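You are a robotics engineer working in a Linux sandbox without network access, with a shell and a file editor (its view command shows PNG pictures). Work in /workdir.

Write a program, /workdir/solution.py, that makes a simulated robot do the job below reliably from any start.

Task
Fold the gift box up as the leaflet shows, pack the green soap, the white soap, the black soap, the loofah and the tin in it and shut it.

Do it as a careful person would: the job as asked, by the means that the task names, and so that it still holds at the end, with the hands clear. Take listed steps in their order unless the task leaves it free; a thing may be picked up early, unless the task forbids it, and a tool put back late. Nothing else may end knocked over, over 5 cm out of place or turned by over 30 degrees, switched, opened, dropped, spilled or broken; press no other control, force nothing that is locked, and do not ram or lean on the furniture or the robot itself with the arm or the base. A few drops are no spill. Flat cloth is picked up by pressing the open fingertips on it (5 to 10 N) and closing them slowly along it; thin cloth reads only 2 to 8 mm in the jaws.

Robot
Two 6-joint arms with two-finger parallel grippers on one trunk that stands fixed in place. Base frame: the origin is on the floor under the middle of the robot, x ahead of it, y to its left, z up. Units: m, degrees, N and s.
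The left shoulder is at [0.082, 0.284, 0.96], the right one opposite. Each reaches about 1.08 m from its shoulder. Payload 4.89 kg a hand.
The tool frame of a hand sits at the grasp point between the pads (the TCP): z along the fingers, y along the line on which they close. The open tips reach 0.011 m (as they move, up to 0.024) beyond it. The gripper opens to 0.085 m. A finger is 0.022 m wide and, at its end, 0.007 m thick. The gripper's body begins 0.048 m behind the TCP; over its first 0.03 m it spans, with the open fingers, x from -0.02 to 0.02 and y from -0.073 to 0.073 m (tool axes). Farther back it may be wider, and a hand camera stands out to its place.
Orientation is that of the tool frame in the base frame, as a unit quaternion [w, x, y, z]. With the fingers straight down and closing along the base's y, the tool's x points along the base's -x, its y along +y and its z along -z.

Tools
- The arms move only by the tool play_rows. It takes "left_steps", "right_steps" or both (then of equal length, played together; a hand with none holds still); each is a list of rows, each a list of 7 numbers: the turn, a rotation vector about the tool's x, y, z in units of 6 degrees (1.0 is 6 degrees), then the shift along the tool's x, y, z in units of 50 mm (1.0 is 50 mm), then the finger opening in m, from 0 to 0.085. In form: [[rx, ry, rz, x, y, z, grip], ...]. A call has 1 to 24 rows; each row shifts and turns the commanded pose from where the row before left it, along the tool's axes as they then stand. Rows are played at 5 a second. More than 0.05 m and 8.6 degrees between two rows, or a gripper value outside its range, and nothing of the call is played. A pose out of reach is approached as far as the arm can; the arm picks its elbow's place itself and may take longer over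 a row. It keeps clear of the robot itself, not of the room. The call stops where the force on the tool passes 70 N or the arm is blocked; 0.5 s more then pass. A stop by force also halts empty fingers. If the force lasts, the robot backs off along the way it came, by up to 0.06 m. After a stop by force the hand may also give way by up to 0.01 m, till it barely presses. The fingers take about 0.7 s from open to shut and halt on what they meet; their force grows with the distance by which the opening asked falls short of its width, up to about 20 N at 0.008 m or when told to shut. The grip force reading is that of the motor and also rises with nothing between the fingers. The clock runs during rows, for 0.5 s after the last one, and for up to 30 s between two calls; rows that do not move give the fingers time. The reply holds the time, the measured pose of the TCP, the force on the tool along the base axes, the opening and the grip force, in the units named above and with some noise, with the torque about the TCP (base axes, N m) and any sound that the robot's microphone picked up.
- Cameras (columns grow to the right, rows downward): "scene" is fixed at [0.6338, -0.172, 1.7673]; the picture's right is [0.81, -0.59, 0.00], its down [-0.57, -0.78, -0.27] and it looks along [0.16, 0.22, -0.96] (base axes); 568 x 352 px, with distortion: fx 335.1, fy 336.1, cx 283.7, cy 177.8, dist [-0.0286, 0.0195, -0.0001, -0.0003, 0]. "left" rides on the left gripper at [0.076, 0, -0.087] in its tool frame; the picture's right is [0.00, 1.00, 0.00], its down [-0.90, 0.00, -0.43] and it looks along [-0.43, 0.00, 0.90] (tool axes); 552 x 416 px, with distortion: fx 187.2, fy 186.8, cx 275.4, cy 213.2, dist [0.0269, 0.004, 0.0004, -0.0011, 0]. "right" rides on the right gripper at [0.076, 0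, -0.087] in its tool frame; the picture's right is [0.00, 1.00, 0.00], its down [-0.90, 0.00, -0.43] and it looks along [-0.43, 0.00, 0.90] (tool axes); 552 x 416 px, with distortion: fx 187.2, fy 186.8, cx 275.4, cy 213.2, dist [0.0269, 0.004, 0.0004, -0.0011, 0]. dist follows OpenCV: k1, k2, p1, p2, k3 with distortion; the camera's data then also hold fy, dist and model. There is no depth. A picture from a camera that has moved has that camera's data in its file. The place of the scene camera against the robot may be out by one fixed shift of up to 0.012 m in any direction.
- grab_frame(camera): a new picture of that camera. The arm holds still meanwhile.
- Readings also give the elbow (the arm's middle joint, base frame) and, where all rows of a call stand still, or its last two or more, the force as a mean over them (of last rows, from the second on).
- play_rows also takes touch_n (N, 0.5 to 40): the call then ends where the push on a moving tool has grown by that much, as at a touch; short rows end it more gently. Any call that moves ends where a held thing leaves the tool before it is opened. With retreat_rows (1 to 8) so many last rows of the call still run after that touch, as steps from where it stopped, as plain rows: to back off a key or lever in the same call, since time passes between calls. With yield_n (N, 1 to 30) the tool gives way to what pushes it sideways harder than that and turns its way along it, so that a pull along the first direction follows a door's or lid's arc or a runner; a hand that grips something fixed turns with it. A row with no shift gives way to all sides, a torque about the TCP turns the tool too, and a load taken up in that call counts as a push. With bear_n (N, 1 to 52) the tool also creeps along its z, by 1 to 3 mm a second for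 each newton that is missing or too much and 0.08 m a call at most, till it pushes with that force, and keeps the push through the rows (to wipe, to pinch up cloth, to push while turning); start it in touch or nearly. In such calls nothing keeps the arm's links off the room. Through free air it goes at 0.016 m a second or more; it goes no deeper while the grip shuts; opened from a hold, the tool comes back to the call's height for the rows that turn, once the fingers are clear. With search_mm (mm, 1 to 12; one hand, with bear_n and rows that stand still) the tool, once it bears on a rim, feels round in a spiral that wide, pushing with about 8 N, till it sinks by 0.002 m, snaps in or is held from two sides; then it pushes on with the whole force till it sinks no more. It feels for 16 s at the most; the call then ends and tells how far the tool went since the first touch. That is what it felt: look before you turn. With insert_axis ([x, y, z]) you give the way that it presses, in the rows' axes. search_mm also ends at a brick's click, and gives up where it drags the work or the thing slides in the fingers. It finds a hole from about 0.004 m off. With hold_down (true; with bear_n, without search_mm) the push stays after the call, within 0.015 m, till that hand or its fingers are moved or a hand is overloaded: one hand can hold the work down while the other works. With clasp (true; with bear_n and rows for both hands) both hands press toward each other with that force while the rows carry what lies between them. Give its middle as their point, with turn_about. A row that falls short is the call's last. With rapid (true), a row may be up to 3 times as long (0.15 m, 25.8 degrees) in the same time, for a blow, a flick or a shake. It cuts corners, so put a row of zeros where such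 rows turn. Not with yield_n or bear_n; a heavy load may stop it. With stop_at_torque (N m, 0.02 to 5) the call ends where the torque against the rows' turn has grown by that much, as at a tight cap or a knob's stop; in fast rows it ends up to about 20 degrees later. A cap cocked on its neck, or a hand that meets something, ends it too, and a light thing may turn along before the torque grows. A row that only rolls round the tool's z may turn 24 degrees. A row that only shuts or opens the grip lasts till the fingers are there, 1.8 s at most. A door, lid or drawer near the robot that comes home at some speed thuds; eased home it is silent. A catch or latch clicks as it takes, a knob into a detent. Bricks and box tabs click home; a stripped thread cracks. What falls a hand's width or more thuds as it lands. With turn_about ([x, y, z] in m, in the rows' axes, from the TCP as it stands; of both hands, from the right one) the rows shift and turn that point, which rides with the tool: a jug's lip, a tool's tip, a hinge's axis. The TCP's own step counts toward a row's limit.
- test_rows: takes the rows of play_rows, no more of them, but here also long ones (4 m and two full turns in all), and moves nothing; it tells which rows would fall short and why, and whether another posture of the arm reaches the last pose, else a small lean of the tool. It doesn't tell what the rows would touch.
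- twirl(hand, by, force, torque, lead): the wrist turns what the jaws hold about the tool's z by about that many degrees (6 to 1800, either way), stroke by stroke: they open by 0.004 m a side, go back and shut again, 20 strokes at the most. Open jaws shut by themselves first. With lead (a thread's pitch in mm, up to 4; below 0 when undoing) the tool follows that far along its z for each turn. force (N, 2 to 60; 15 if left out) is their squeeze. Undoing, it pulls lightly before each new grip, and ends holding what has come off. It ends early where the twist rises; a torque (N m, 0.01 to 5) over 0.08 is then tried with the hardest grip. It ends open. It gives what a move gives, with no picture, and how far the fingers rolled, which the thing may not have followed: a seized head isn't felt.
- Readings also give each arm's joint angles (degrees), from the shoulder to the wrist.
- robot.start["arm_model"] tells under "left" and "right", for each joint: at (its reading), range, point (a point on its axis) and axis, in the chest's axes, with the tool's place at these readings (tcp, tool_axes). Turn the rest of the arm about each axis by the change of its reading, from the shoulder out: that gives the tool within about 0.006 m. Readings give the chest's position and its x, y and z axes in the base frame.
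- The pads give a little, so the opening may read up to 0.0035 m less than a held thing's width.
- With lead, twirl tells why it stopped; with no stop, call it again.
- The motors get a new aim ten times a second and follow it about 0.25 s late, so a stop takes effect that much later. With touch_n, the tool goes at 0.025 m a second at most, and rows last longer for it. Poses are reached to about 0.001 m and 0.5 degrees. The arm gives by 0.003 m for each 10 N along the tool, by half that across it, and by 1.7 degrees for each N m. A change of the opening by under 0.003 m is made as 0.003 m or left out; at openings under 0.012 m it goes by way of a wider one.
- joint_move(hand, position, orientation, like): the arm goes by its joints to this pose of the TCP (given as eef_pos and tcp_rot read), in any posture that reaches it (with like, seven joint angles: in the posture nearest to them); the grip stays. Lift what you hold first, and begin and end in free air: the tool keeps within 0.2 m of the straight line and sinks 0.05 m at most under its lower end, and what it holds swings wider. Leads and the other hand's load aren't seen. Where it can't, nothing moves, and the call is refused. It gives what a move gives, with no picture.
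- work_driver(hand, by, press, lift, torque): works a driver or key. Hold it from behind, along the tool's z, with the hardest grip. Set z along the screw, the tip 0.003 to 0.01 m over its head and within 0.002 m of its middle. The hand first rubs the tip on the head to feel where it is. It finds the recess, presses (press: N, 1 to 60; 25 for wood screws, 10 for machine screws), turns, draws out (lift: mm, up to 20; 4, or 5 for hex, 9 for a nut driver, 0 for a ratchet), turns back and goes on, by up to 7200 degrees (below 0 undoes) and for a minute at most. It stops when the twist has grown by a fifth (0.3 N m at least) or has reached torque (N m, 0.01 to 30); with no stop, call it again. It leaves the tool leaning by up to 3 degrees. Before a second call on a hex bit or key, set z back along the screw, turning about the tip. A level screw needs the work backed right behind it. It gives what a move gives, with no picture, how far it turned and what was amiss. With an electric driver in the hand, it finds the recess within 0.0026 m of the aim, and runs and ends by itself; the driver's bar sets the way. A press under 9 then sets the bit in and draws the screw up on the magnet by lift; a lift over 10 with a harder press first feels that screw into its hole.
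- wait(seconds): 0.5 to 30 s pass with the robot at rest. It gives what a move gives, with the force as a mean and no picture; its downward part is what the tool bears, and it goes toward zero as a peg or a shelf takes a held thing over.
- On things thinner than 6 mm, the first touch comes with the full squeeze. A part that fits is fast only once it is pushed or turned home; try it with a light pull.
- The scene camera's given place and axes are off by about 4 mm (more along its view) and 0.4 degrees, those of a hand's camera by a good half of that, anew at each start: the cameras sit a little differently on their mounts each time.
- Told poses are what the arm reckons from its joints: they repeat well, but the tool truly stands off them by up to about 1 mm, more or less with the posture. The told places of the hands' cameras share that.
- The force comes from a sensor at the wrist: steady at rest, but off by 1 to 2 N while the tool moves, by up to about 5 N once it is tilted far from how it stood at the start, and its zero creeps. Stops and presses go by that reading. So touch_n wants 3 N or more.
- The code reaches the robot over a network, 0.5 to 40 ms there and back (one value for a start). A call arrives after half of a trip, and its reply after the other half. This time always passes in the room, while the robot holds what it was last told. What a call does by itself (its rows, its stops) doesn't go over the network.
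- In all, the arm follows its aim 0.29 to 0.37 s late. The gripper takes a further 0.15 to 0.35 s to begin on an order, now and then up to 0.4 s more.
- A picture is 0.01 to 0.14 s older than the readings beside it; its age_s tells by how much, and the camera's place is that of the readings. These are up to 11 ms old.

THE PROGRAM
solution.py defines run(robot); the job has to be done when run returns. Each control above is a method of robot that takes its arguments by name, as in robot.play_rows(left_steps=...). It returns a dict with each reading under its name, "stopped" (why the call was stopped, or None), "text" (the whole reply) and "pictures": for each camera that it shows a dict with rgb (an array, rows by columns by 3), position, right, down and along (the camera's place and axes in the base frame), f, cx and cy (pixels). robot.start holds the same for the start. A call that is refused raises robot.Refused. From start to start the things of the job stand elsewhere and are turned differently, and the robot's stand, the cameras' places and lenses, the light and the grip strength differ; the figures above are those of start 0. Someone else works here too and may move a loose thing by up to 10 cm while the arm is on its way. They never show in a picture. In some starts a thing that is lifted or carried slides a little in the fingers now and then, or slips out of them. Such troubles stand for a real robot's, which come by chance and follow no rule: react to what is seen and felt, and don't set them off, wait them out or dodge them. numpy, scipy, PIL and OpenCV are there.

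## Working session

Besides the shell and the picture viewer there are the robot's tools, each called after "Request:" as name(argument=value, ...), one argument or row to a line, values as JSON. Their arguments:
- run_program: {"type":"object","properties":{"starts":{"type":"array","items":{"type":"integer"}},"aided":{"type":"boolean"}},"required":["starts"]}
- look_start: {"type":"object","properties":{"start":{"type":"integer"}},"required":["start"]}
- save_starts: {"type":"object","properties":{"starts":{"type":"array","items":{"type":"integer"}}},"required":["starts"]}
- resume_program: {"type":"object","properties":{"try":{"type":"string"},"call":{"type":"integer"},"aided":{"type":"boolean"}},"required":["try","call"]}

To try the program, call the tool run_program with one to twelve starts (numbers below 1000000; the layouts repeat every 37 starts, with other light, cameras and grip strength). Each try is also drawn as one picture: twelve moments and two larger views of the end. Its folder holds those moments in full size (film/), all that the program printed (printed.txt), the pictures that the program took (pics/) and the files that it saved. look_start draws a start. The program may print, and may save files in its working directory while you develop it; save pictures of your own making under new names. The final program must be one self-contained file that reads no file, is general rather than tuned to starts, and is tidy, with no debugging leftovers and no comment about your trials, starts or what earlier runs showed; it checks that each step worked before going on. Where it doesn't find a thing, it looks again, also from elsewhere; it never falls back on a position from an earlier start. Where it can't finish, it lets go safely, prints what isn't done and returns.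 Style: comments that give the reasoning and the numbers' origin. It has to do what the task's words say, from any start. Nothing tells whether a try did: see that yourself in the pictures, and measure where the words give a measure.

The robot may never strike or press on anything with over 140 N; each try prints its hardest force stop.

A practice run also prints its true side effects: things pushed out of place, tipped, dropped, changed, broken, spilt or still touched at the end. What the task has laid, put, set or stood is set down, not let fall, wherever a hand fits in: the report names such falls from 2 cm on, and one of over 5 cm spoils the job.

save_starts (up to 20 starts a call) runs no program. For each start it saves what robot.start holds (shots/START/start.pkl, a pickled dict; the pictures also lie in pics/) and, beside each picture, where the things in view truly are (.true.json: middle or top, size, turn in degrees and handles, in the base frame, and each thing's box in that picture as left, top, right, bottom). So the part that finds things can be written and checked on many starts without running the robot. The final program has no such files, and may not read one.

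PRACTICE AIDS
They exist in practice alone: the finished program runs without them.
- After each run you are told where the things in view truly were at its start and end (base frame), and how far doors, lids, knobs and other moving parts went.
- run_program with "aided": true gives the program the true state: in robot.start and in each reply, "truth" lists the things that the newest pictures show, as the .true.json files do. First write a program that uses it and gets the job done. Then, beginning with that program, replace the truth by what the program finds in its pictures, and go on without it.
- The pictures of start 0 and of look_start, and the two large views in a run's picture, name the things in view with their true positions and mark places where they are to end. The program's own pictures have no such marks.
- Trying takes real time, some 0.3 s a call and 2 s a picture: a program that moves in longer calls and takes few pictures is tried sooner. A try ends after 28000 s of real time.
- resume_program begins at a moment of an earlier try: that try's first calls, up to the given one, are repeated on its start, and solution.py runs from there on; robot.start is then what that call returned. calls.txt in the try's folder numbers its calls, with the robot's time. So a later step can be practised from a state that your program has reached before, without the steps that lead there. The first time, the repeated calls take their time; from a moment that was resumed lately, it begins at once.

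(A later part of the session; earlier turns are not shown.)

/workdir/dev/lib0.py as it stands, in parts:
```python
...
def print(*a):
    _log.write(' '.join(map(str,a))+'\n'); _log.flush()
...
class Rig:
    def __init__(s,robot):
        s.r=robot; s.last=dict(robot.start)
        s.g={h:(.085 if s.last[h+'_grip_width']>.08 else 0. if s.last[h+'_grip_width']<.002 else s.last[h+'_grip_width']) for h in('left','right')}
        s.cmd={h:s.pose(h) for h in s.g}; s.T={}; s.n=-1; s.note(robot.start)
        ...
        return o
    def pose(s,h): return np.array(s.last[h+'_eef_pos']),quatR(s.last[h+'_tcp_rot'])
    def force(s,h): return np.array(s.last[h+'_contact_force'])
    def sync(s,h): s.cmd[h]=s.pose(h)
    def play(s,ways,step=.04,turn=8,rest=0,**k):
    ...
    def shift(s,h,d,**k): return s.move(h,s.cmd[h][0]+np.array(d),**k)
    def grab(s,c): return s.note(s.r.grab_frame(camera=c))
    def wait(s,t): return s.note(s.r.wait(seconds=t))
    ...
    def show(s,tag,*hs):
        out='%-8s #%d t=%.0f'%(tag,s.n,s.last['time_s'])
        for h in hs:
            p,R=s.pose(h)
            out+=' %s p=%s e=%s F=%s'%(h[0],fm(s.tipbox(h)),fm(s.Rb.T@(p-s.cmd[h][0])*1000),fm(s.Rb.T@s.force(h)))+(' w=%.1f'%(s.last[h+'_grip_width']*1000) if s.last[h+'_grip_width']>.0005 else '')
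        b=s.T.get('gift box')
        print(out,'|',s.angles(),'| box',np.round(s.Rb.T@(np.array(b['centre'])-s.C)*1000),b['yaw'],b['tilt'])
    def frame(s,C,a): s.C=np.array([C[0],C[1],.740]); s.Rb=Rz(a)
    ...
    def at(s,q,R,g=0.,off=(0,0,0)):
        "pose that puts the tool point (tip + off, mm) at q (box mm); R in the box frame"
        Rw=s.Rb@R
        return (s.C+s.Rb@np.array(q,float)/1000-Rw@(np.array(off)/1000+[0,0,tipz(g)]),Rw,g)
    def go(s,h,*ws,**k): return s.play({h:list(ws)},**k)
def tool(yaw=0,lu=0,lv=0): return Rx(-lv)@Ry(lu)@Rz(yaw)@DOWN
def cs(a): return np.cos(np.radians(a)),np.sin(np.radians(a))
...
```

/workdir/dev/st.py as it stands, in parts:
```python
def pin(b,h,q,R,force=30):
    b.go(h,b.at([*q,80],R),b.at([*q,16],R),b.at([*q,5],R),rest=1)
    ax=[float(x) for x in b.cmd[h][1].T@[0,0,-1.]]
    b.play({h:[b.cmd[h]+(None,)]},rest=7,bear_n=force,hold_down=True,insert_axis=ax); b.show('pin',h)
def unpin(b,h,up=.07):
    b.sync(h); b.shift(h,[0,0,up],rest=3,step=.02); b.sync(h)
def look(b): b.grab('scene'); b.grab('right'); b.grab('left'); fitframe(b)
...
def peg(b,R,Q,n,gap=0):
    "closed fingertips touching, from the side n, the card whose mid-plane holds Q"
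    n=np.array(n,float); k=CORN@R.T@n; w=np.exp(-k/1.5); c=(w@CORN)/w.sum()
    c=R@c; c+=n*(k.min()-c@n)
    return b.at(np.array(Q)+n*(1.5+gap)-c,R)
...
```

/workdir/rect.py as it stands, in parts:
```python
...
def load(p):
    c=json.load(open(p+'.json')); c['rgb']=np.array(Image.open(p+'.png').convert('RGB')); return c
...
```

View /workdir/pics/a.png

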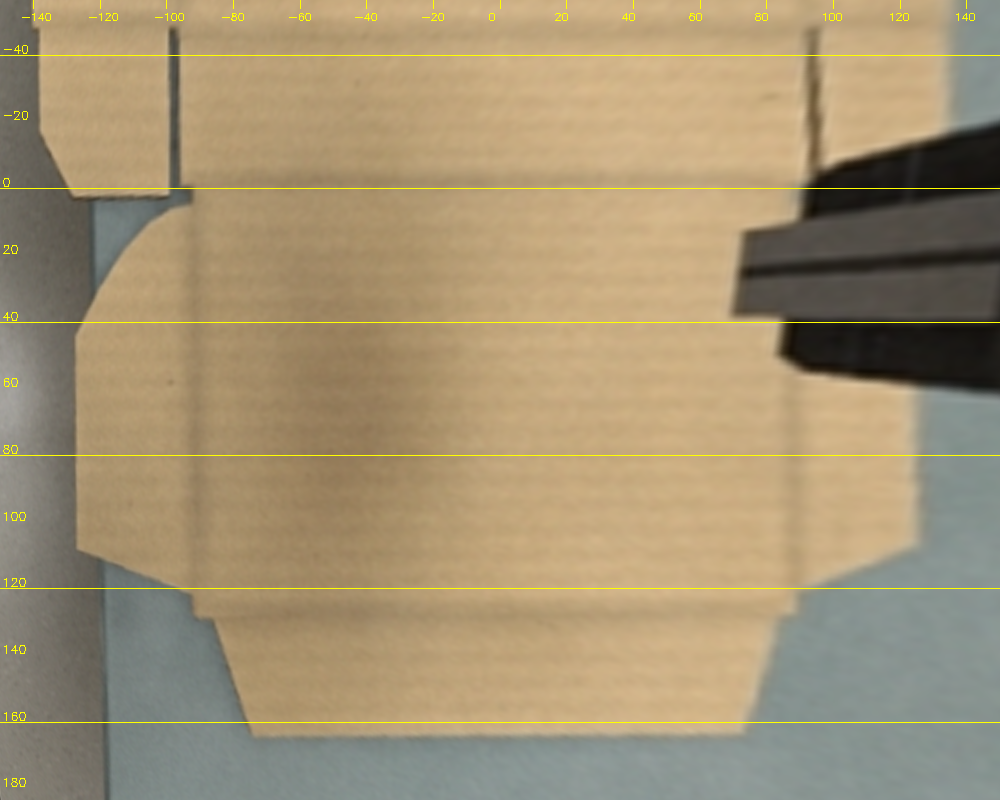

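```bash
cd /workdir && python3 - <<'E'
import pickle
s=pickle.load(open('shots/0/start.pkl','rb'))
for h in('left','right'):
    m=s['arm_model'][h]
    print(h, [(j['at'],j['range']) for j in m['joints']] if 'joints' in m else m)
E
cat >> dev/st.py <<'E'
U=np.array([1.,0,0])
def lidframe(bw,lid):
    c,n=cs(bw); H=np.array([0,-71.6-45*c,1.5+45*n]); c,n=cs(bw+lid)
    return H,np.array([0,-c,n]),np.array([0,n,c])
def axes(z,x):
    z=z/np.linalg.norm(z); x=x-z*(x@z); x=x/np.linalg.norm(x); return np.c_[x,np.cross(z,x),z]
def back_up(b):
    h='right'; R=tool(0,-76,0); u=-77
    P=lambda a,u,gap=0,r=40:peg(b,R,[u,-71.6-r*cs(a)[0],1.5+r*cs(a)[1]],[0,-cs(a)[1],-cs(a)[0]],gap)
    b.go(h,b.at([-100,-110,110],tool(0,-30,0)),b.at([-165,-112,60],R),P(0,-160,10),P(0,u,10)); b.show('under',h)
    b.go(h,*[P(a,u) for a in list(range(0,91,10))+[92]]); b.show('90',h); b.wait(5); b.show('dwell',h)
    b.go(h,P(80,u),P(65,u),P(50,u,3),P(40,u,5),P(40,-150,5)); b.show('rel',h)
def wing(b,sg,top=130,bw=53,lid=3,om=20):
    h='right'; H,S,N=lidframe(bw,lid)
    def W(a,g,back=0):
        c,n=cs(a); r=sg*c*U+n*N; z=-(cs(om)[0]*S+cs(om)[1]*r)
        p,R,_=b.at(H+92*sg*U+90*S+21*r-back*z,axes(z,-sg*r),0.003)
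        return p,R,g
    b.go(h,W(0,.06,110),W(0,.06,50),W(0,.06),rest=1); b.show('at',h); b.grab(h)
    b.go(h,W(0,0.)); b.show('grip',h)
    b.go(h,*[W(a,0.) for a in np.linspace(0,top,14)[1:]]); b.show('twist',h); b.wait(6); b.show('dwell',h)
    b.go(h,*[W(a,0.) for a in np.linspace(top,80,5)[1:]]); b.go(h,W(80,.025)); b.go(h,W(80,.025,110)); b.show('rel',h)
    b.go(h,W(40,.06,110),W(0,.06,110))
E
cat > dev/e2.py <<'E'
def run(robot):
    b=Rig(robot); look(b)
    unpin(b,'right',.09); b.go('right',b.at([-60,-120,120],tool(0,-20,-15)))
    pin(b,'left',(0,5),tool(0,-10,30))
    back_up(b); 
    b.go('right',b.at([-190,-150,200],tool(0,-40,-15))); look(b); b.show('up')
    wing(b,-1); look(b); b.show('w1')
    b.go('right',b.at([0,-250,260],tool(0,0,-35),.06))
    wing(b,1); look(b); b.show('w2')
E
./B
```

```text
left {'at': [-9.2, -1.24, 0.0, 110.66, 109.33, 89.98, -9.29], 'range': [[-170.0, 170.0], [-95.0, 112.0], [0.0, 0.0], [2.0, 164.0], [-66.0, 273.0], [-170.0, 170.0], [-175.0, 175.0]], 'point': [[0.06, 0.42, 0.0], [0.0821, 0.2838, 0.0], [0.0821, 0.2838, 0.0], [0.052, 0.4116, 0.4249], [0.417, 0.4707, 0.2946], [0.4373, 0.3454, 0.2946], [0.5358, 0.3613, 0.1944]], 'axis': [[0.0, 0.0, -1.0], [-0.1599, 0.9871, 0.0], [0.0, 0.0, 0.0], [-0.1599, 0.9871, 0.0], [0.1599, -0.9871, 0.0], [0.9871, 0.1599, -0.0016], [0.0015, 0.0006, 1.0]], 'slides': [False, False, False, False, False, False, False], 'tcp': [0.5356, 0.3612, 0.0524], 'tool_axes': [[-1.0, 0.0016, 0.0015], [0.0016, 1.0, -0.0006], [-0.0015, -0.0006, -1.0]]}
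right {'at': [16.33, 7.27, 0.0, 90.19, 97.52, 89.95, 16.39], 'range': [[-170.0, 170.0], [-95.0, 112.0], [0.0, 0.0], [2.0, 164.0], [-66.0, 273.0], [-170.0, 170.0], [-175.0, 175.0]], 'point': [[0.06, -0.42, 0.0], [0.0212, -0.2876, 0.0], [0.0212, -0.2876, 0.0], [0.1097, -0.3982, 0.4216], [0.4827, -0.2888, 0.3707], [0.4469, -0.167, 0.3707], [0.543, -0.1387, 0.2707]], 'axis': [[0.0, 0.0, 1.0], [-0.2812, 0.9596, 0.0], [0.0, 0.0, 0.0], [-0.2812, 0.9596, 0.0], [0.2812, -0.9596, 0.0], [-0.9596, -0.2812, -0.0009], [0.0006, 0.001, -1.0]], 'slides': [False, False, False, False, False, False, False], 'tcp': [0.5431, -0.1386, 0.1287], 'tool_axes': [[-1.0, 0.001, -0.0006], [0.001, 1.0, 0.001], [0.0006, 0.001, -1.0]]}
```

Request:
resume_program(
  try="032_start0",
  call=135,
  aided=true,
)

```text
start 0: the program crashed; ended at 222 s after 8 calls; force stops 0; side effects: gift box roll is still touched; picture: runs/033_start0/film.png
truly, at the start (base frame, m): gift box middle [0.791, -0.045, 0.741], turned 175.0 degrees; green soap middle [0.744, 0.23, 0.758], turned -80.0 degrees; gift box inside top [0.791, -0.047, 0.743], turned 175.0 degrees; white soap middle [0.831, 0.239, 0.758], turned -91.0 degrees; black soap middle [0.919, 0.248, 0.758], turned -79.0 degrees; loofah middle [0.873, 0.326, 0.758], turned -84.0 degrees; tin middle [0.773, 0.317, 0.758], turned -84.0 degrees; gift box right back ear middle [0.664, -0.127, 0.741], turned to 0.0 degrees (shut 90.0, open 0.0); gift box right lid wing middle [0.665, -0.22, 0.741], turned to 0.0 degrees (shut 90.0, open 0.0); gift box right side middle [0.672, -0.034, 0.741], turned to 0.0 degrees (shut 90.0, open 0.0); goods board middle [0.827, 0.277, 0.744], turned -84.0 degrees; gift box back wall middle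 [0.782, -0.139, 0.741], turned to -0.0 degrees (shut 90.0, open 0.0); gift box right front ear middle [0.682, 0.062, 0.741], turned to -0.0 degrees (shut 90.0, open 0.0); gift box lid middle [0.774, -0.228, 0.741], turned to 0.0 degrees (shut 90.0, open 0.0); gift box lid flap middle [0.766, -0.312, 0.741], turned to 0.0 degrees (shut 90.0, open 0.0)
truly, at the end (base frame, m): gift box middle [0.694, -0.061, 0.742], turned -180.0 degrees; green soap middle [0.744, 0.23, 0.758], turned -80.0 degrees; gift box inside top [0.694, -0.063, 0.743], turned -180.0 degrees; white soap middle [0.831, 0.239, 0.758], turned -91.0 degrees; black soap middle [0.919, 0.248, 0.758], turned -79.0 degrees; loofah middle [0.873, 0.326, 0.758], turned -84.0 degrees; tin middle [0.773, 0.317, 0.758], turned -84.0 degrees; gift box inner wall middle [0.694, 0.004, 0.764], turned to 84.1 degrees (shut 90.0, open 0.0); gift box wall top middle [0.694, 0.008, 0.786], turned to 95.0 degrees (shut 90.0, open 0.0); gift box front wall middle [0.694, 0.011, 0.764], turned to 89.4 degrees (shut 90.0, open 0.0); gift box right side middle [0.598, -0.061, 0.764], turned to 90.3 degrees (shut 90.0, open 0.0); gift box left side middle [0.791, -0.061, 0.764], turned to 90.2 degrees (shut 90.0, open 0.0); gift box right back ear middle [0.623, -0.13, 0.764], turned to 87.9 degrees (shut 90.0, open 0.0); gift box right lid wing middle [0.585, -0.247, 0.742], turned to 0.0 degrees (shut 90.0, open 0.0); gift box left back ear middle [0.765, -0.129, 0.764], turned to 89.1 degrees (shut 90.0, open 0.0); gift box back wall middle [0.694, -0.155, 0.742], turned to -0.0 degrees (shut 90.0, open 0.0)
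truly, parts that move: gift box right back ear turns from 90 (shut) to 0 (open) degrees: 0 at the start, 0 to 87.9 on the way, 87.9 at the end; gift box right lid wing turns from 90 (shut) to 0 (open) degrees: 0 at the start, 0 to 0 on the way, 0 at the end; gift box right side turns from 90 (shut) to 0 (open) degrees: 0 at the start, 0 to 90.3 on the way, 90.3 at the end; gift box back wall turns from 90 (shut) to 0 (open) degrees: -0 at the start, -0.1 to -0 on the way, -0 at the end; gift box right front ear turns from 90 (shut) to 0 (open) degrees: -0 at the start, -0 to 90 on the way, 89.6 at the end; gift box lid turns from 90 (shut) to 0 (open) degrees: 0 at the start, 0 to 0 on the way, 0 at the end; gift box lid flap turns from 90 (shut) to 0 (open) degrees: 0 at the start, 0 to 0 on the way, 0 at the end; gift box wall top turns from 90 (shut) to 0 (open) degrees: 76.4 at the start, 76.4 to 95 on the way, 95 at the end
Traceback (most recent call last):
  File "solution.py", line 218, in run
    back_up(b);
    ~~~~~~~^^^
  File "solution.py", line 200, in back_up
    b.go(h,b.at([-100,-110,110],tool(0,-30,0)),b.at([-165,-112,60],R),P(0,-160,10),P(0,u,10)); b.show('under',h)
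    ~~~~^^^^^^^^^^^^^^^^^^^^^^^^^^^^^^^^^^^^^^^^^^^^^^^^^^^^^^^^^^^^^^^^^^^^^^^^^^^^^^^^^^^^^
  File "solution.py", line 82, in go
    def go(s,h,*ws,**k): return s.play({h:list(ws)},**k)
                                ~~~~~~^^^^^^^^^^^^^^^^^^
  File "solution.py", line 48, in play
    if 'out of reach' in o['text'] or 'passed its limit' in o['text']: raise RuntimeError(' '.join(ex)[:200])
                                                                       ^^^^^^^^^^^^^^^^^^^^^^^^^^^^^^^^^^^^^^
RuntimeError: right hand out of reach, approached as far as the arm can: row 11 (row 11: joint 4 at its end (1 is at the shoulder); short by 0.019 m and 0.0 degrees)
```

```bash
cd /workdir && ./L
```

```text
/workdir/runs/033_start0
frame [ 0.6942 -0.0604] 0.19 n 5 res 0.0004
pin      #7 t=219 l p=(1.1,5.8,16.7) e=(0.0,0.0,0.0) F=(-1.5,-0.3,30.9) | FW=89 IW=84 LBE=89 LS=90 RBE=88 RFE=90 RS=90 WT=95 | box [-0. -1.  2.] -180.0 0
   !! right hand out of reach, approached as far as the arm can: row 11 (row 11: joint 4 at its end (1 is at the shoulder); short by 0.019 m and 0.0 degrees)
                                ~~~~~~^^^^^^^^^^^^^^^^^^
  File "solution.py", line 48, in play
    if 'out of reach' in o['text'] or 'passed its limit' in o['text']: raise RuntimeError(' '.join(ex)[:200])
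                                                                       ^^^^^^^^^^^^^^^^^^^^^^^^^^^^^^^^^^^^^^
RuntimeError: right hand out of reach, approached as far as the arm can: row 11 (row 11: joint 4 at its end (1 is at the shoulder); short by 0.019 m and 0.0 degrees)
```

```bash
cd /workdir && cat > dev/kin.py <<'E'
import numpy as np,pickle
from scipy.spatial.transform import Rotation as Rot
S0=pickle.load(open('/workdir/shots/0/start.pkl','rb'))
IDX=[0,1,3,4,5,6]
class Arm:
    def __init__(s,h,S=S0):
        m=S['arm_model'][h]; s.at=np.array(m['at'])[IDX]; s.rng=np.array(m['range'])[IDX]
        s.P=np.array(m['point'])[IDX]+S['chest position']; s.A=np.array(m['axis'])[IDX]; s.A/=np.linalg.norm(s.A,axis=1)[:,None]
        s.tcp=np.array(m['tcp'])+S['chest position']; s.R0=Rot.from_matrix(np.array(m['tool_axes']).T).as_matrix(); s.q=s.at.copy()
    def fk(s,q):
        R=np.eye(3);t=np.zeros(3);P=[];A=[]
        for i in range(6):
            P.append(R@s.P[i]+t);A.append(R@s.A[i])
            Ri=Rot.from_rotvec(s.A[i]*np.radians(q[i]-s.at[i])).as_matrix()
            t=t+R@(s.P[i]-Ri@s.P[i]);R=R@Ri
        return R@s.tcp+t,R@s.R0,np.array(P),np.array(A)
    def ik(s,p,R,n=30):
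        q=s.q.copy()
        for k in range(n):
            pp,RR,P,A=s.fk(q); e=np.r_[p-pp,.3*Rot.from_matrix(R@RR.T).as_rotvec()]
            if np.linalg.norm(e)<1e-5:break
            J=np.r_[np.cross(A,pp-P).T,.3*A.T]
            d=np.degrees(J.T@np.linalg.solve(J@J.T+1e-5*np.eye(6),e)); d*=min(1,10/np.abs(d).max())
            q=np.clip(q+d,s.rng[:,0],s.rng[:,1])
        s.q=q; return np.linalg.norm(e)
E
cat > dev/mock.py <<'E'
"kinematic stand-in: reports reach, joint margins and how near the arms come to each other and to the table"
import sys; sys.path.insert(0,'/workdir/dev')
from kin import *
def segd(a,b,c,d):
    t=np.linspace(0,1,9)[:,None]; A=a+t*(b-a); B=c+t*(d-c); return np.linalg.norm(A[:,None]-B[None],axis=2).min()
class Mock:
    def __init__(s,edge=.6273,S=S0):
        s.a={h:Arm(h,S) for h in('left','right')}; s.c={h:list(s.a[h].fk(s.a[h].q)[:2]) for h in s.a}; s.g={h:.085 for h in s.a}; s.t=0; s.edge=edge; s.reset(); s.start=s.rep()
    def reset(s): s.st={h:dict(lo=np.full(6,999.),hi=np.full(6,-999.),err=0,dq=0,low=9) for h in s.a}; s.near=9
    def caps(s,h):
        p,R,P,A=s.a[h].fk(s.a[h].q); z=R[:,2]
        sg=-1 if (P[4]-P[3])@A[3]<0 else 1
        return [(P[2]-sg*.0*A[3],P[3],.045),(P[3],P[4],.048),(P[4]-np.sign((P[5]-P[4])@A[4])*A[4]*.055,P[5],.045),(P[5]-z*.055,p-z*.07,.042),(p-z*.07-R[:,1]*.045,p-z*.07+R[:,1]*.045,.02),(p-z*.07,p+z*.01,.015),(p+R@[.076,0,-.087],p+R@[.076,0,-.11],.025)]
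    def rep(s):
        o=dict(stopped=None,text='',time_s=s.t)
        for h in s.a:
            p,R=s.c[h]; x,y,z,w=Rot.from_matrix(R).as_quat()
            o.update({h+'_eef_pos':list(p),h+'_tcp_rot':[w,x,y,z],h+'_contact_force':[0,0,0],h+'_grip_width':s.g[h],h+'_grasp_force':0})
        return o
    def play_rows(s,left_steps=None,right_steps=None,**k):
        rows={h:r for h,r in(('left',left_steps),('right',right_steps)) if r}
        for i in range(len(next(iter(rows.values())))):
            for h,rr in rows.items():
                r=rr[i]; p,R=s.c[h]; s.c[h]=[p+R@np.array(r[3:6])*.05,R@Rot.from_rotvec(np.radians(np.array(r[:3])*6)).as_matrix()]; s.g[h]=r[6]
                q0=s.a[h].q.copy(); e=s.a[h].ik(*s.c[h]); t=s.st[h]; q=s.a[h].q
                t['lo']=np.minimum(t['lo'],q); t['hi']=np.maximum(t['hi'],q); t['err']=max(t['err'],e); t['dq']=max(t['dq'],np.abs(q-q0).max())
                for a,b,r in s.caps(h)[:5]+s.caps(h)[6:]:
                    for x in(a,b):
                        t['low']=min(t['low'],np.hypot(max(s.edge-x[0],0),max(x[2]-.74,0))-r)
            s.near=min(s.near,min(segd(a,b,c,d)-r-r2 for a,b,r in s.caps('left') for c,d,r2 in s.caps('right'))); s.t+=.2
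        s.t+=.5; return s.rep()
    def wait(s,seconds): s.t+=seconds; return s.rep()
    def grab_frame(s,camera): return s.rep()
    def report(s,tag):
        for h,t in s.st.items():
            if t['hi'][0]>-999: sys.stdout.write('%-9s %s t=%.0f err=%.1f dq=%.0f table=%.0f arms=%.0f '%(tag,h[0],s.t,t['err']*1000,t['dq'],t['low']*1000,s.near*1000)+' '.join('%d:%d'%(a,b) for a,b in zip(t['lo'],t['hi']))+'\n')
        s.reset()
E
cat > dev/m1.py <<'E'
from mock import *
exec(open('/workdir/dev/lib0.py').read()+open('/workdir/dev/st.py').read())
Rig.show=lambda *a:None
for edge in(.62,.665):
  for y0 in (-.06,):
    m=Mock(edge); b=Rig(m); b.frame((edge+.067,y0),0)
    b.go('right',b.at([-60,-120,120],tool(0,-20,-15)))
    pin(b,'left',(0,5),tool(0,-10,12)); m.report('pin')
    back_up(b); m.report('back')
    b.go('right',b.at([-190,-150,200],tool(0,-40,-15))); m.report('away')
    wing(b,-1); m.report('w1')
    b.go('right',b.at([0,-250,260],tool(0,0,-35),.06))
    wing(b,1); m.report('w2')
E
cd dev && python3 m1.py
```

```text
pin       l t=8 err=0.0 dq=5 table=54 arms=76 -5:25 1:48 82:110 112:146 83:88 -5:26
pin       r t=8 err=0.0 dq=11 table=165 arms=76 4:14 6:19 96:119 107:160 77:88 9:15
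back      r t=20 err=26.1 dq=17 table=62 arms=53 8:25 18:77 116:138 166:273 84:115 4:13
away      r t=22 err=0.0 dq=21 table=153 arms=130 4:22 -4:63 135:149 184:267 81:109 10:14
w1        r t=44 err=0.0 dq=12 table=158 arms=76 -18:3 -7:25 97:145 109:175 52:76 -8:124
w2        r t=67 err=0.0 dq=23 table=140 arms=119 -17:2 0:63 20:127 55:139 53:76 -123:-10
pin       l t=8 err=0.0 dq=5 table=54 arms=76 -5:23 1:52 74:109 112:142 83:88 -5:25
pin       r t=8 err=0.0 dq=9 table=165 arms=76 4:14 7:23 94:112 106:158 77:88 9:15
back      r t=21 err=0.0 dq=17 table=62 arms=53 7:22 23:75 111:132 163:271 83:111 4:12
away      r t=22 err=0.0 dq=19 table=153 arms=130 4:19 1:61 130:143 184:261 81:106 8:13
w1        r t=44 err=0.0 dq=11 table=158 arms=76 -16:2 0:30 89:139 106:176 53:76 -5:124
w2        r t=67 err=1042.7 dq=142 table=-48 arms=96 -16:6 0:112 2:163 -66:135 53:81 -123:-8
```

```bash
cd /workdir && python3 - <<'E'
s=open('dev/st.py').read()
s=s.replace("h='right'; R=tool(0,-76,0); u=-77","h='right'; R=tool(0,-64,0); u=-78").replace("P(0,-160,10),P(0,u,10)","P(0,-135,14),P(0,u,14)").replace("b.at([-165,-112,60],R)","b.at([-140,-112,60],R)").replace("P(40,-150,5)","P(40,-140,5)")
s=s.replace("def W(a,g,back=0):\n","def W(a,g,back=0,om=om):\n").replace("W(0,.06,110),W(0,.06,50),W(0,.06),rest=1","W(0,.06,100,0),W(0,.06,40,0),W(0,.06),rest=1").replace("W(40,.06,110),W(0,.06,110)","W(40,.06,110,10),W(0,.06,110,0)")
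open('dev/st.py','w').write(s)
s=open('dev/e2.py').read()
open('dev/e2.py','w').write(s.replace("tool(0,-10,30)","tool(0,-10,12)"))
E
./B; cd dev; python3 m1.py
```

```text
pin       l t=8 err=0.0 dq=5 table=54 arms=76 -5:25 1:48 82:110 112:146 83:88 -5:26
pin       r t=8 err=0.0 dq=11 table=165 arms=76 4:14 6:19 96:119 107:160 77:88 9:15
back      r t=20 err=0.0 dq=16 table=60 arms=44 8:23 18:68 122:137 166:259 84:111 8:13
away      r t=22 err=0.0 dq=17 table=148 arms=126 4:20 -4:53 138:148 184:250 81:106 12:14
w1        r t=44 err=0.0 dq=16 table=158 arms=76 -15:3 -5:25 97:143 109:172 54:76 -17:124
w2        r t=68 err=0.0 dq=11 table=140 arms=119 -15:2 10:56 47:106 77:139 56:76 -123:-8
pin       l t=8 err=0.0 dq=5 table=54 arms=76 -5:23 1:52 74:109 112:142 83:88 -5:25
pin       r t=8 err=0.0 dq=9 table=165 arms=76 4:14 7:23 94:112 106:158 77:88 9:15
back      r t=20 err=0.0 dq=15 table=60 arms=44 7:21 23:66 115:131 163:253 83:109 7:12
away      r t=22 err=0.0 dq=15 table=148 arms=126 4:18 1:52 133:142 184:244 81:104 11:13
w1        r t=45 err=0.0 dq=16 table=158 arms=76 -13:2 0:30 89:137 106:173 55:76 -16:124
w2        r t=68 err=0.0 dq=15 table=140 arms=119 -14:2 16:65 28:99 68:135 56:76 -123:-8
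```

Request:
resume_program(
  try="032_start0",
  call=135,
  aided=true,
)

```text
start 0: the program ran to its end; ended at 288 s after 42 calls; force stops 0; side effects: gift box is still touched; picture: runs/034_start0/film.png
truly, at the start (base frame, m): gift box middle [0.791, -0.045, 0.741], turned 175.0 degrees; green soap middle [0.744, 0.23, 0.758], turned -80.0 degrees; gift box inside top [0.791, -0.047, 0.743], turned 175.0 degrees; white soap middle [0.831, 0.239, 0.758], turned -91.0 degrees; black soap middle [0.919, 0.248, 0.758], turned -79.0 degrees; loofah middle [0.873, 0.326, 0.758], turned -84.0 degrees; tin middle [0.773, 0.317, 0.758], turned -84.0 degrees; gift box right back ear middle [0.664, -0.127, 0.741], turned to 0.0 degrees (shut 90.0, open 0.0); gift box right lid wing middle [0.665, -0.22, 0.741], turned to 0.0 degrees (shut 90.0, open 0.0); gift box right side middle [0.672, -0.034, 0.741], turned to 0.0 degrees (shut 90.0, open 0.0); goods board middle [0.827, 0.277, 0.744], turned -84.0 degrees; gift box back wall middle [0.782, -0.139, 0.741], turned to -0.0 degrees (shut 90.0, open 0.0); gift box right front ear middle [0.682, 0.062, 0.741], turned to -0.0 degrees (shut 90.0, open 0.0); gift box lid middle [0.774, -0.228, 0.741], turned to 0.0 degrees (shut 90.0, open 0.0); gift box lid flap middle [0.766, -0.312, 0.741], turned to 0.0 degrees (shut 90.0, open 0.0)
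truly, at the end (base frame, m): gift box middle [0.696, -0.058, 0.741], turned 180.0 degrees; green soap middle [0.744, 0.23, 0.758], turned -80.0 degrees; gift box inside top [0.696, -0.06, 0.743], turned 180.0 degrees; white soap middle [0.831, 0.239, 0.758], turned -91.0 degrees; black soap middle [0.919, 0.248, 0.758], turned -79.0 degrees; loofah middle [0.873, 0.326, 0.758], turned -84.0 degrees; tin middle [0.773, 0.317, 0.758], turned -84.0 degrees; gift box inner wall middle [0.696, 0.007, 0.765], turned to 92.8 degrees (shut 90.0, open 0.0); gift box wall top middle [0.697, 0.011, 0.787], turned to 86.3 degrees (shut 90.0, open 0.0); gift box front wall middle [0.697, 0.014, 0.764], turned to 89.4 degrees (shut 90.0, open 0.0); gift box right front ear middle [0.629, 0.011, 0.764], turned to 89.6 degrees (shut 90.0, open 0.0); gift box right side middle [0.6, -0.057, 0.764], turned to 90.3 degrees (shut 90.0, open 0.0); gift box left side middle [0.793, -0.059, 0.764], turned to 90.1 degrees (shut 90.0, open 0.0); gift box right back ear middle [0.625, -0.127, 0.764], turned to 87.9 degrees (shut 90.0, open 0.0); gift box back wall middle [0.695, -0.151, 0.749], turned to 19.4 degrees (shut 90.0, open 0.0); gift box left back ear middle [0.767, -0.127, 0.764], turned to 89.0 degrees (shut 90.0, open 0.0)
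truly, parts that move: gift box right back ear turns from 90 (shut) to 0 (open) degrees: 0 at the start, 0 to 101.8 on the way, 87.9 at the end; gift box right lid wing turns from 90 (shut) to 0 (open) degrees: 0 at the start, -1.4 to 128.2 on the way, 74.8 at the end; gift box right side turns from 90 (shut) to 0 (open) degrees: 0 at the start, 0 to 90.3 on the way, 90.3 at the end; gift box back wall turns from 90 (shut) to 0 (open) degrees: -0 at the start, -0 to 91 on the way, 19.4 at the end; gift box right front ear turns from 90 (shut) to 0 (open) degrees: -0 at the start, -0 to 89.6 on the way, 89.6 at the end; gift box lid turns from 90 (shut) to 0 (open) degrees: 0 at the start, -3.8 to 2.2 on the way, -3.8 at the end; gift box lid flap turns from 90 (shut) to 0 (open) degrees: 0 at the start, -10.8 to 0 on the way, -10.8 at the end; gift box wall top turns from 90 (shut) to 0 (open) degrees: 86.3 at the start, 86.3 to 86.3 on the way, 86.3 at the end
```

```bash
cd /workdir && ./L
```

```text
/workdir/runs/034_start0
frame [ 0.6942 -0.0604] 0.19 n 5 res 0.0004
pin      #7 t=219 l p=(0.9,5.5,3.8) e=(0.0,0.0,0.0) F=(-7.7,6.2,30.1) | FW=89 IW=93 LBE=89 LS=90 RBE=88 RFE=90 RS=90 WT=86 | box [-0. -1.  1.] -180.0 0
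under    #8 t=222 r p=(-82.8,-111.0,-23.6) e=(0.0,0.5,0.3) F=(-3.7,-1.9,0.8) | FW=89 IW=93 LS=90 RBE=88 RFE=90 RS=90 WT=86 | box [-0. -1.  1.] -180.0 0
90       #9 t=225 r p=(-78.7,-80.3,41.6) e=(-1.8,-4.2,-2.1) F=(-10.8,-14.1,-8.7) | BW=91 FW=89 IW=93 LS=90 RBE=93 RFE=90 RS=90 WT=86 | box [3. 1. 2.] 178.0 0
dwell    #10 t=230 r p=(-78.4,-79.8,41.5) e=(-1.5,-3.7,-2.2) F=(-10.2,-12.9,-9.2) | BW=91 FW=89 IW=93 LS=90 RBE=102 RFE=90 RS=90 WT=86 | box [3. 2. 2.] 178.0 0
rel      #11 t=232 r p=(-145.5,-110.2,13.0) e=(-0.7,0.0,0.8) F=(-3.5,-1.9,0.5) | BW=44 FW=89 IW=93 LS=90 RBE=88 RFE=90 RS=90 WT=86 | box [3. 2. 1.] 178.0 0
frame [ 0.6972 -0.0586] -1.53 n 5 res 0.0004
up       #15 t=234 | BW=44 FW=89 IW=93 LBE=89 LS=90 RBE=88 RFE=90 RS=90 WT=86 | box [-0. -0.  1.] 178.0 0
at       #16 t=238 r p=(-115.7,-152.1,116.8) e=(-0.8,-0.1,0.3) F=(-0.5,-0.9,0.8) w=61.9 | BW=46 FW=89 IW=93 LS=90 RBE=88 RFE=90 RS=90 WT=86 | box [-0.  1.  1.] 177.0 0
grip     #18 t=239 r p=(-113.8,-149.4,112.4) e=(-0.9,-0.5,0.3) F=(-0.9,-0.0,1.3) w=3.0 | BW=52 FW=89 IW=93 LS=90 RBE=88 RFE=90 RLW=-1 RS=90 WT=86 | box [-0.  1.  1.] 177.0 0
twist    #20 t=246 r p=(-81.8,-138.4,122.2) e=(-3.2,-2.4,1.2) F=(-8.6,-3.7,4.2) w=3.4 | BW=58 FW=89 IW=93 LID=-4 LF=-11 RFE=90 RLW=128 RS=90 WT=86 | box [ 1. -1.  1.] 178.0 0
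dwell    #21 t=252 r p=(-81.4,-138.5,122.2) e=(-2.8,-2.5,1.2) F=(-7.0,-3.6,4.2) w=3.4 | BW=58 FW=89 IW=93 LID=-4 LF=-11 RFE=90 RLW=128 RS=90 WT=86 | box [ 1. -1.  1.] 178.0 0
rel      #24 t=258 r p=(-102.6,-159.4,229.7) e=(-0.5,-0.5,-0.6) F=(-0.1,0.2,0.4) w=24.7 | BW=43 FW=89 IW=93 LBE=89 LS=90 RBE=88 RFE=90 RS=90 WT=86 | box [ 1. -1.  1.] 178.0 0
frame [ 0.6984 -0.0596] -2.05 n 5 res 0.0004
w1       #28 t=261 | BW=43 FW=89 IW=93 LBE=89 LS=90 RBE=88 RFE=90 RS=90 WT=86 | box [-0. -0.  1.] 178.0 0
at       #30 t=266 r p=(116.2,-158.1,119.9) e=(1.2,-5.6,3.4) F=(3.8,-11.3,10.1) w=63.1 | BW=39 FW=89 IW=93 LS=90 RBE=88 RFE=90 RS=90 WT=86 | box [-0.  1.  1.] 178.0 0
grip     #32 t=267 r p=(115.9,-151.8,114.5) e=(2.7,-2.7,2.5) F=(9.4,-3.6,6.2) | FW=89 IW=93 LFE=90 LLW=7 LS=90 RBE=88 RFE=90 RS=90 WT=86 | box [-2.  3.  1.] 180.0 0
twist    #34 t=274 r p=(78.1,-135.8,120.7) e=(-0.4,-0.0,-0.5) F=(-1.0,-0.6,-0.4) | FW=89 IW=93 LFE=90 LS=90 RBE=88 RFE=90 RS=90 WT=86 | box [-2.  2.  1.] 180.0 0
dwell    #35 t=280 r p=(78.1,-135.8,120.7) e=(-0.4,-0.0,-0.5) F=(-0.9,-0.3,-0.3) | FW=89 IW=93 LFE=90 LS=90 RBE=88 RFE=90 RS=90 WT=86 | box [-2.  2.  1.] 180.0 0
rel      #38 t=285 r p=(102.4,-159.8,229.7) e=(0.2,-0.7,-0.6) F=(0.5,0.5,-0.3) w=24.7 | BW=19 FW=89 IW=93 LFE=90 LS=90 RBE=88 RFE=90 RS=90 WT=86 | box [-2.  2.  1.] 180.0 0
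frame [ 0.6964 -0.058 ] -0.52 n 5 res 0.0004
w2       #42 t=288 | BW=19 FW=89 IW=93 LBE=89 LS=90 RBE=88 RFE=90 RS=90 WT=86 | box [-0. -0.  1.] 180.0 0
```

```bash
cd /workdir && python3 - <<'E'
s=open('dev/st.py').read()
s=s.replace("bw=53,lid=3","bw=44,lid=0").replace(".06,100,0),W(0,.06,40,0),W(0,.06)",".085,100,0),W(0,.085,40,0),W(0,.085)").replace("W(40,.06,110,10),W(0,.06,110,0)","W(40,.085,110,10),W(0,.085,110,0)")
s+='''def pin_top(b,lean=40,u=0,force=30):
    h='left'; R=tool(0,-5,lean)
    b.go(h,b.at([u,75,100],R),b.at([u,67,62],R),b.at([u,66.5,51],R),rest=1)
    ax=[float(x) for x in b.cmd[h][1].T@[0,0,-1.]]
    b.play({h:[b.cmd[h]+(None,)]},rest=7,bear_n=force,hold_down=True,insert_axis=ax); b.show('pin',h)
def flap1(b,top=115,bw=44,lid=0):
    h='right'; H,S,N=lidframe(bw,lid)
    def W(a,g,back=0):
        c,n=cs(a); r=c*S+n*N
        p,R,_=b.at(H+133*S+(13+back)*r,axes(-r,-U),0.003)
        return p,R,g
    b.go(h,W(0,.085,70),W(0,.085,30),W(0,.085,-4),rest=1); b.show('at',h); b.grab(h)
    b.go(h,W(0,.02)); b.go(h,W(0,0.)); b.show('grip',h)
    b.go(h,*[W(a,0.) for a in np.linspace(0,top,14)[1:]]); b.show('twist',h); b.grab(h); b.grab('scene'); b.wait(5); b.show('dwell',h)
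    b.go(h,*[W(a,0.) for a in np.linspace(top,68,5)[1:]]); b.go(h,W(68,.025)); b.go(h,W(68,.025,50)); b.show('rel',h); b.grab(h); b.show('rel',h)
def flap2(b,bw=44,g1=.011):
    h='right'
    def O(s,n,beta,g,bw=bw):
        H,S,N=lidframe(bw,0); c,k=cs(beta)
        return b.at(H+s*S+n*N,axes(-(c*S-k*N),-U),g,(0,-g*500,0))
    g=.042
    b.go(h,O(215,10,-20,g),O(200,-45,30,g),O(150,-40,40,g),O(124,-22,40,g)); b.show('near',h); b.grab(h)
    b.go(h,O(122,-1.5,40,g,bw+12)); b.show('back',h)
    bw+=12
    for s,beta,g in((118,30,.04),(114,20,.036),(110,10,.033),(104,0,.03),(96,0,.028)):
        b.go(h,O(s,-1.5,beta,g,bw)); b.grab(h); b.show('O%d'%s,h)
    for g in (.02,g1):
        b.go(h,O(95,-1.5,0,g,bw),rest=3); b.grab(h); b.show('g',h)
    b.wait(6); b.show('dwell',h)
    b.go(h,O(95,-1.5,0,.05,bw),rest=3); b.go(h,O(130,-8,0,.05,bw-10),O(190,-8,0,.05,bw-10)); b.grab(h); b.show('rel',h)
'''
open('dev/st.py','w').write(s)
E
cat > dev/e2.py <<'E'
def run(robot):
    b=Rig(robot); look(b)
    b.go('right',b.at([0,-250,260],tool(0,0,-35),.085))
    wing(b,1); look(b); b.show('w2')
    unpin(b,'left'); pin_top(b)
    flap1(b); look(b); b.show('f1')
    flap2(b); look(b); b.show('f2')
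E
./B; cd dev; cat > m1.py <<'E'
from mock import *
exec(open('/workdir/dev/lib0.py').read()+open('/workdir/dev/st.py').read())
Rig.show=lambda *a:None
for edge in(.62,.665):
    m=Mock(edge); b=Rig(m); b.frame((edge+.067,-.06),0)
    b.go('right',b.at([0,-250,260],tool(0,0,-35),.06))
    pin(b,'left',(0,5),tool(0,-10,12)); m.reset()
    wing(b,1); m.report('w2')
    unpin(b,'left'); pin_top(b); m.report('pin')
    flap1(b); m.report('f1'); flap2(b); m.report('f2')
E
python3 m1.py
```

```text
w2        r t=30 err=0.0 dq=11 table=104 arms=137 -16:-3 24:58 48:96 73:142 45:64 -127:-17
pin       l t=36 err=0.0 dq=8 table=71 arms=236 9:25 37:46 82:97 139:154 51:83 15:26
f1        r t=54 err=0.0 dq=9 table=102 arms=31 -20:23 25:51 67:98 72:120 46:148 -28:50
f2        r t=74 err=0.0 dq=17 table=66 arms=194 -27:9 21:48 82:99 50:124 22:103 -81:9
w2        r t=30 err=0.0 dq=15 table=104 arms=137 -15:-3 30:68 29:87 64:138 45:64 -126:-16
pin       l t=36 err=0.0 dq=8 table=71 arms=236 8:23 41:50 74:89 135:149 51:83 15:25
f1        r t=54 err=0.0 dq=10 table=102 arms=31 -19:22 31:56 58:90 69:117 45:149 -26:48
f2        r t=74 err=0.0 dq=18 table=66 arms=194 -25:8 27:52 73:91 46:120 20:103 -80:9
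```

Request:
resume_program(
  try="034_start0",
  call=163,
  aided=true,
)

```text
start 0: the program ran to its end; ended at 341 s after 60 calls; force stops 0; side effects: gift box front is still touched; gift box roll is still touched; picture: runs/035_start0/film.png
truly, at the start (base frame, m): gift box middle [0.791, -0.045, 0.741], turned 175.0 degrees; green soap middle [0.744, 0.23, 0.758], turned -80.0 degrees; gift box inside top [0.791, -0.047, 0.743], turned 175.0 degrees; white soap middle [0.831, 0.239, 0.758], turned -91.0 degrees; black soap middle [0.919, 0.248, 0.758], turned -79.0 degrees; loofah middle [0.873, 0.326, 0.758], turned -84.0 degrees; tin middle [0.773, 0.317, 0.758], turned -84.0 degrees; gift box right back ear middle [0.664, -0.127, 0.741], turned to 0.0 degrees (shut 90.0, open 0.0); gift box right lid wing middle [0.665, -0.22, 0.741], turned to 0.0 degrees (shut 90.0, open 0.0); gift box right side middle [0.672, -0.034, 0.741], turned to 0.0 degrees (shut 90.0, open 0.0); goods board middle [0.827, 0.277, 0.744], turned -84.0 degrees; gift box back wall middle [0.782, -0.139, 0.741], turned to -0.0 degrees (shut 90.0, open 0.0); gift box right front ear middle [0.682, 0.062, 0.741], turned to -0.0 degrees (shut 90.0, open 0.0); gift box lid middle [0.774, -0.228, 0.741], turned to 0.0 degrees (shut 90.0, open 0.0); gift box lid flap middle [0.766, -0.312, 0.741], turned to 0.0 degrees (shut 90.0, open 0.0)
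truly, at the end (base frame, m): gift box middle [0.697, -0.06, 0.742], turned 178.0 degrees; green soap middle [0.744, 0.23, 0.758], turned -80.0 degrees; gift box inside top [0.697, -0.062, 0.743], turned 178.0 degrees; white soap middle [0.831, 0.239, 0.758], turned -91.0 degrees; black soap middle [0.919, 0.248, 0.758], turned -79.0 degrees; loofah middle [0.873, 0.326, 0.758], turned -84.0 degrees; tin middle [0.773, 0.317, 0.758], turned -84.0 degrees; gift box wall top middle [0.7, 0.008, 0.787], turned to 86.5 degrees (shut 90.0, open 0.0); gift box front wall middle [0.7, 0.012, 0.764], turned to 89.4 degrees (shut 90.0, open 0.0); gift box inner wall middle [0.7, 0.005, 0.765], turned to 92.6 degrees (shut 90.0, open 0.0); gift box lid flap middle [0.69, -0.242, 0.879], turned to 97.6 degrees (shut 90.0, open 0.0); gift box right front ear middle [0.632, 0.011, 0.764], turned to 89.6 degrees (shut 90.0, open 0.0); gift box left side middle [0.794, -0.064, 0.764], turned to 90.1 degrees (shut 90.0, open 0.0); gift box right side middle [0.601, -0.056, 0.764], turned to 90.3 degrees (shut 90.0, open 0.0); gift box lid middle [0.691, -0.21, 0.821], turned to 0.6 degrees (shut 90.0, open 0.0); gift box right lid wing middle [0.595, -0.196, 0.834], turned to 74.8 degrees (shut 90.0, open 0.0)
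truly, parts that move: gift box right back ear turns from 90 (shut) to 0 (open) degrees: 0 at the start, 0 to 101.8 on the way, 87.9 at the end; gift box right lid wing turns from 90 (shut) to 0 (open) degrees: 0 at the start, -1.4 to 128.2 on the way, 74.8 at the end; gift box right side turns from 90 (shut) to 0 (open) degrees: 0 at the start, 0 to 90.3 on the way, 90.3 at the end; gift box back wall turns from 90 (shut) to 0 (open) degrees: -0 at the start, -0 to 91 on the way, 44.3 at the end; gift box right front ear turns from 90 (shut) to 0 (open) degrees: -0 at the start, -0 to 89.6 on the way, 89.6 at the end; gift box lid turns from 90 (shut) to 0 (open) degrees: 0 at the start, -3.8 to 3.5 on the way, 0.6 at the end; gift box lid flap turns from 90 (shut) to 0 (open) degrees: 0 at the start, -12.3 to 163.8 on the way, 97.6 at the end; gift box wall top turns from 90 (shut) to 0 (open) degrees: 86.3 at the start, 86.3 to 86.5 on the way, 86.5 at the end
```

```bash
cd /workdir && ./L | sed 's/FW=89 IW=9. //; s/LBE=89 //; s/LS=90 //; s/RBE=88 //; s/RFE=90 //; s/RS=90 //; s/ WT=86//; s/LFE=90 //'
```

```text
/workdir/runs/035_start0
frame [ 0.6984 -0.0596] -2.05 n 5 res 0.0004
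at       #5 t=265 r p=(116.8,-177.9,103.6) e=(-0.6,-0.3,-0.2) F=(1.4,0.6,1.0) w=84.7 | BW=43 | box [-0. -0.  1.] 178.0 0
grip     #7 t=267 r p=(112.1,-169.6,95.4) e=(-0.9,-0.8,0.1) F=(1.4,0.3,0.3) w=2.7 | BW=44 | box [-0. -0.  1.] 178.0 0
twist    #9 t=273 r p=(78.6,-158.7,106.6) e=(0.2,-1.0,-0.1) F=(0.3,-0.7,1.3) w=3.0 | LLW=129 LF=-12 | box [-0. -0.  1.] 178.0 0
dwell    #10 t=280 r p=(78.2,-159.1,106.4) e=(-0.3,-1.4,-0.4) F=(1.1,-2.3,1.6) w=3.0 | LLW=129 LF=-12 | box [-0. -0.  1.] 178.0 0
rel      #13 t=284 r p=(102.6,-203.6,209.3) e=(0.3,-0.5,0.5) F=(-0.1,0.4,-0.3) w=24.7 | BW=44 | box [-0. -0.  1.] 178.0 0
frame [ 0.6978 -0.0604] -2.19 n 5 res 0.0005
w2       #17 t=287 | BW=44 | box [0. 0. 1.] 178.0 0
pin      #20 t=294 l p=(0.9,66.5,49.0) e=(0.0,0.0,0.0) F=(-6.6,1.5,29.5) | LLW=75 LF=-1 | box [-1.  0.  2.] 178.0 0
at       #21 t=296 r p=(-0.6,-216.0,141.4) e=(-0.5,-0.5,1.0) F=(0.3,-0.2,0.5) w=84.7 | LLW=75 LF=-1 | box [-1.  0.  2.] 178.0 0
grip     #24 t=299 r p=(-0.1,-209.9,134.6) e=(0.1,-1.0,0.4) F=(0.9,-0.4,1.0) w=3.0 | FW=90 IW=93 LLW=75 | box [-1.  0.  2.] 178.0 0
twist    #26 t=305 r p=(-0.5,-186.8,130.9) e=(-0.4,0.7,1.1) F=(-3.0,1.4,-0.2) w=3.0 | LLW=75 LID=2 LF=114 RLW=75 | box [-1.  0.  2.] 178.0 0
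dwell    #29 t=311 r p=(-0.2,-186.9,130.4) e=(-0.1,0.6,0.6) F=(-2.4,1.1,0.0) w=2.7 | LLW=75 LID=2 LF=114 RLW=75 | box [-1.  0.  2.] 178.0 0
rel      #32 t=315 r p=(-0.1,-175.7,184.5) e=(-0.1,0.3,0.8) F=(-1.0,0.3,-0.1) w=24.7 | LLW=75 LF=66 | box [-1.  0.  2.] 178.0 0
rel      #33 t=315 r p=(-0.1,-175.7,184.5) e=(-0.1,0.3,0.8) F=(-1.0,0.3,-0.1) w=24.7 | LLW=75 LF=66 | box [-1.  0.  2.] 178.0 0
frame [ 0.697  -0.0601] -2.39 n 4 res 0.0005
f1       #36 t=315 | LLW=75 LF=66 RLW=75 | box [-0.  0.  2.] 178.0 0
near     #37 t=320 r p=(-0.4,-207.1,125.0) e=(-0.3,-0.1,0.9) F=(0.8,-0.9,1.5) w=42.2 | LLW=75 LF=66 RLW=75 | box [-0.  0.  2.] 178.0 0
back     #39 t=321 r p=(0.4,-160.2,160.7) e=(0.4,0.3,1.4) F=(0.4,-0.6,1.2) w=42.2 | LLW=75 LID=1 LF=66 RLW=75 | box [-0.  0.  2.] 178.0 0
O118     #41 t=322 r p=(-0.3,-155.4,154.3) e=(-0.3,-0.3,0.5) F=(1.1,-0.6,2.1) w=39.1 | LLW=75 LID=2 LF=81 RLW=75 | box [-0.  0.  1.] 178.0 0
O114     #43 t=323 r p=(0.2,-151.6,147.9) e=(0.2,-0.5,0.7) F=(0.4,-1.3,2.9) w=36.5 | LLW=75 LID=2 LF=99 RLW=75 | box [-0.  0.  1.] 178.0 0
O110     #45 t=325 r p=(0.1,-147.9,142.2) e=(0.1,-0.2,1.6) F=(-0.1,-1.6,2.8) w=32.7 | LLW=75 LID=4 LF=117 RLW=75 | box [-0.  0.  1.] 178.0 0
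O104     #47 t=326 r p=(0.2,-144.5,133.8) e=(0.3,-0.7,1.1) F=(0.3,-1.6,2.7) w=31.2 | LLW=75 LID=3 LF=129 RLW=75 | box [-0.  0.  1.] 178.0 0
O96      #49 t=328 r p=(-0.1,-140.9,126.8) e=(-0.1,-0.8,1.4) F=(0.1,-1.1,2.6) w=28.5 | LLW=75 LID=2 LF=135 RLW=75 | box [-0.  0.  1.] 178.0 0
g        #51 t=330 r p=(-0.7,-142.7,123.0) e=(-0.7,0.2,0.7) F=(1.7,0.3,0.3) w=21.7 | LLW=75 LF=149 RLW=75 | box [-0.  0.  2.] 178.0 0
g        #53 t=331 r p=(-0.3,-146.3,120.4) e=(-0.1,0.3,0.6) F=(0.8,-0.1,0.3) w=13.3 | LLW=75 LF=164 RLW=75 | box [-0.  0.  2.] 178.0 0
dwell    #54 t=338 r p=(-0.4,-146.2,120.4) e=(-0.2,0.4,0.6) F=(0.6,-0.2,0.4) w=13.3 | LLW=75 LF=164 RLW=75 | box [-0.  0.  2.] 178.0 0
rel      #57 t=341 r p=(-0.2,-223.1,183.5) e=(-0.3,-0.5,1.1) F=(0.5,0.1,0.4) w=50.2 | LF=98 RLW=75 | box [-0.  0.  2.] 178.0 0
frame [ 0.6973 -0.0599] -2.33 n 4 res 0.0003
f2       #60 t=341 | LF=98 RLW=75 | box [-0. -0.  2.] 178.0 0
```

```bash
cd /workdir && cat >> dev/st.py <<'E'
def lidpeg(b,bw,lid,s=105,gap=0):
    H,S,N=lidframe(bw,lid); R=tool(0,0,np.interp(bw+lid,[44,90,160],[-50,-25,-5]))
    return peg(b,R,H+s*S,-N,gap)
E
cat > dev/e2.py <<'E'
def run(robot):
    b=Rig(robot); look(b); h='right'; P=lambda *a,**k:lidpeg(b,*a,**k)
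    b.go(h,P(44,0,190,25),rest=3); b.go(h,P(44,0,105,15))
    b.go(h,*[P(a,1) for a in (44,55,65,75,86)]); b.grab('left'); b.show('bw',h)
    for l in (15,30,42,52,60,66):
        b.go(h,P(87,l-6),P(87,l)); b.grab('left'); b.show('l%d'%l,h)
    b.sync('left'); b.shift('left',[0,.01,.012],rest=2); b.sync('left'); b.go('left',b.at([-20,130,110],tool(0,-5,45))); b.grab('left'); b.show('free',h)
    for l in (70,74,78,82,86,90,92,95):
        b.go(h,P(89,l)); b.grab('left'); b.show('l%d'%l,h)
    b.wait(6); b.show('dwell',h); b.shift(h,[0,0,.08],step=.01); look(b); b.show('end'); b.wait(10); look(b); b.show('end')
E
./B; cat > L <<'E'
#!/bin/bash
d=$(ls -d /workdir/runs/* | tail -1); echo $d; if [ "$1" = q ]; then sed 's/FW=\(89\|90\) IW=9. //; s/LBE=8. //; s/LS=90 //; s/RBE=88 //; s/RFE=90 //; s/RS=90 //; s/ WT=8[67]//; s/LFE=90 //' $d/log.txt; else cat $d/log.txt; fi; tail -5 $d/printed.txt
E
```

```text
(no output)
```

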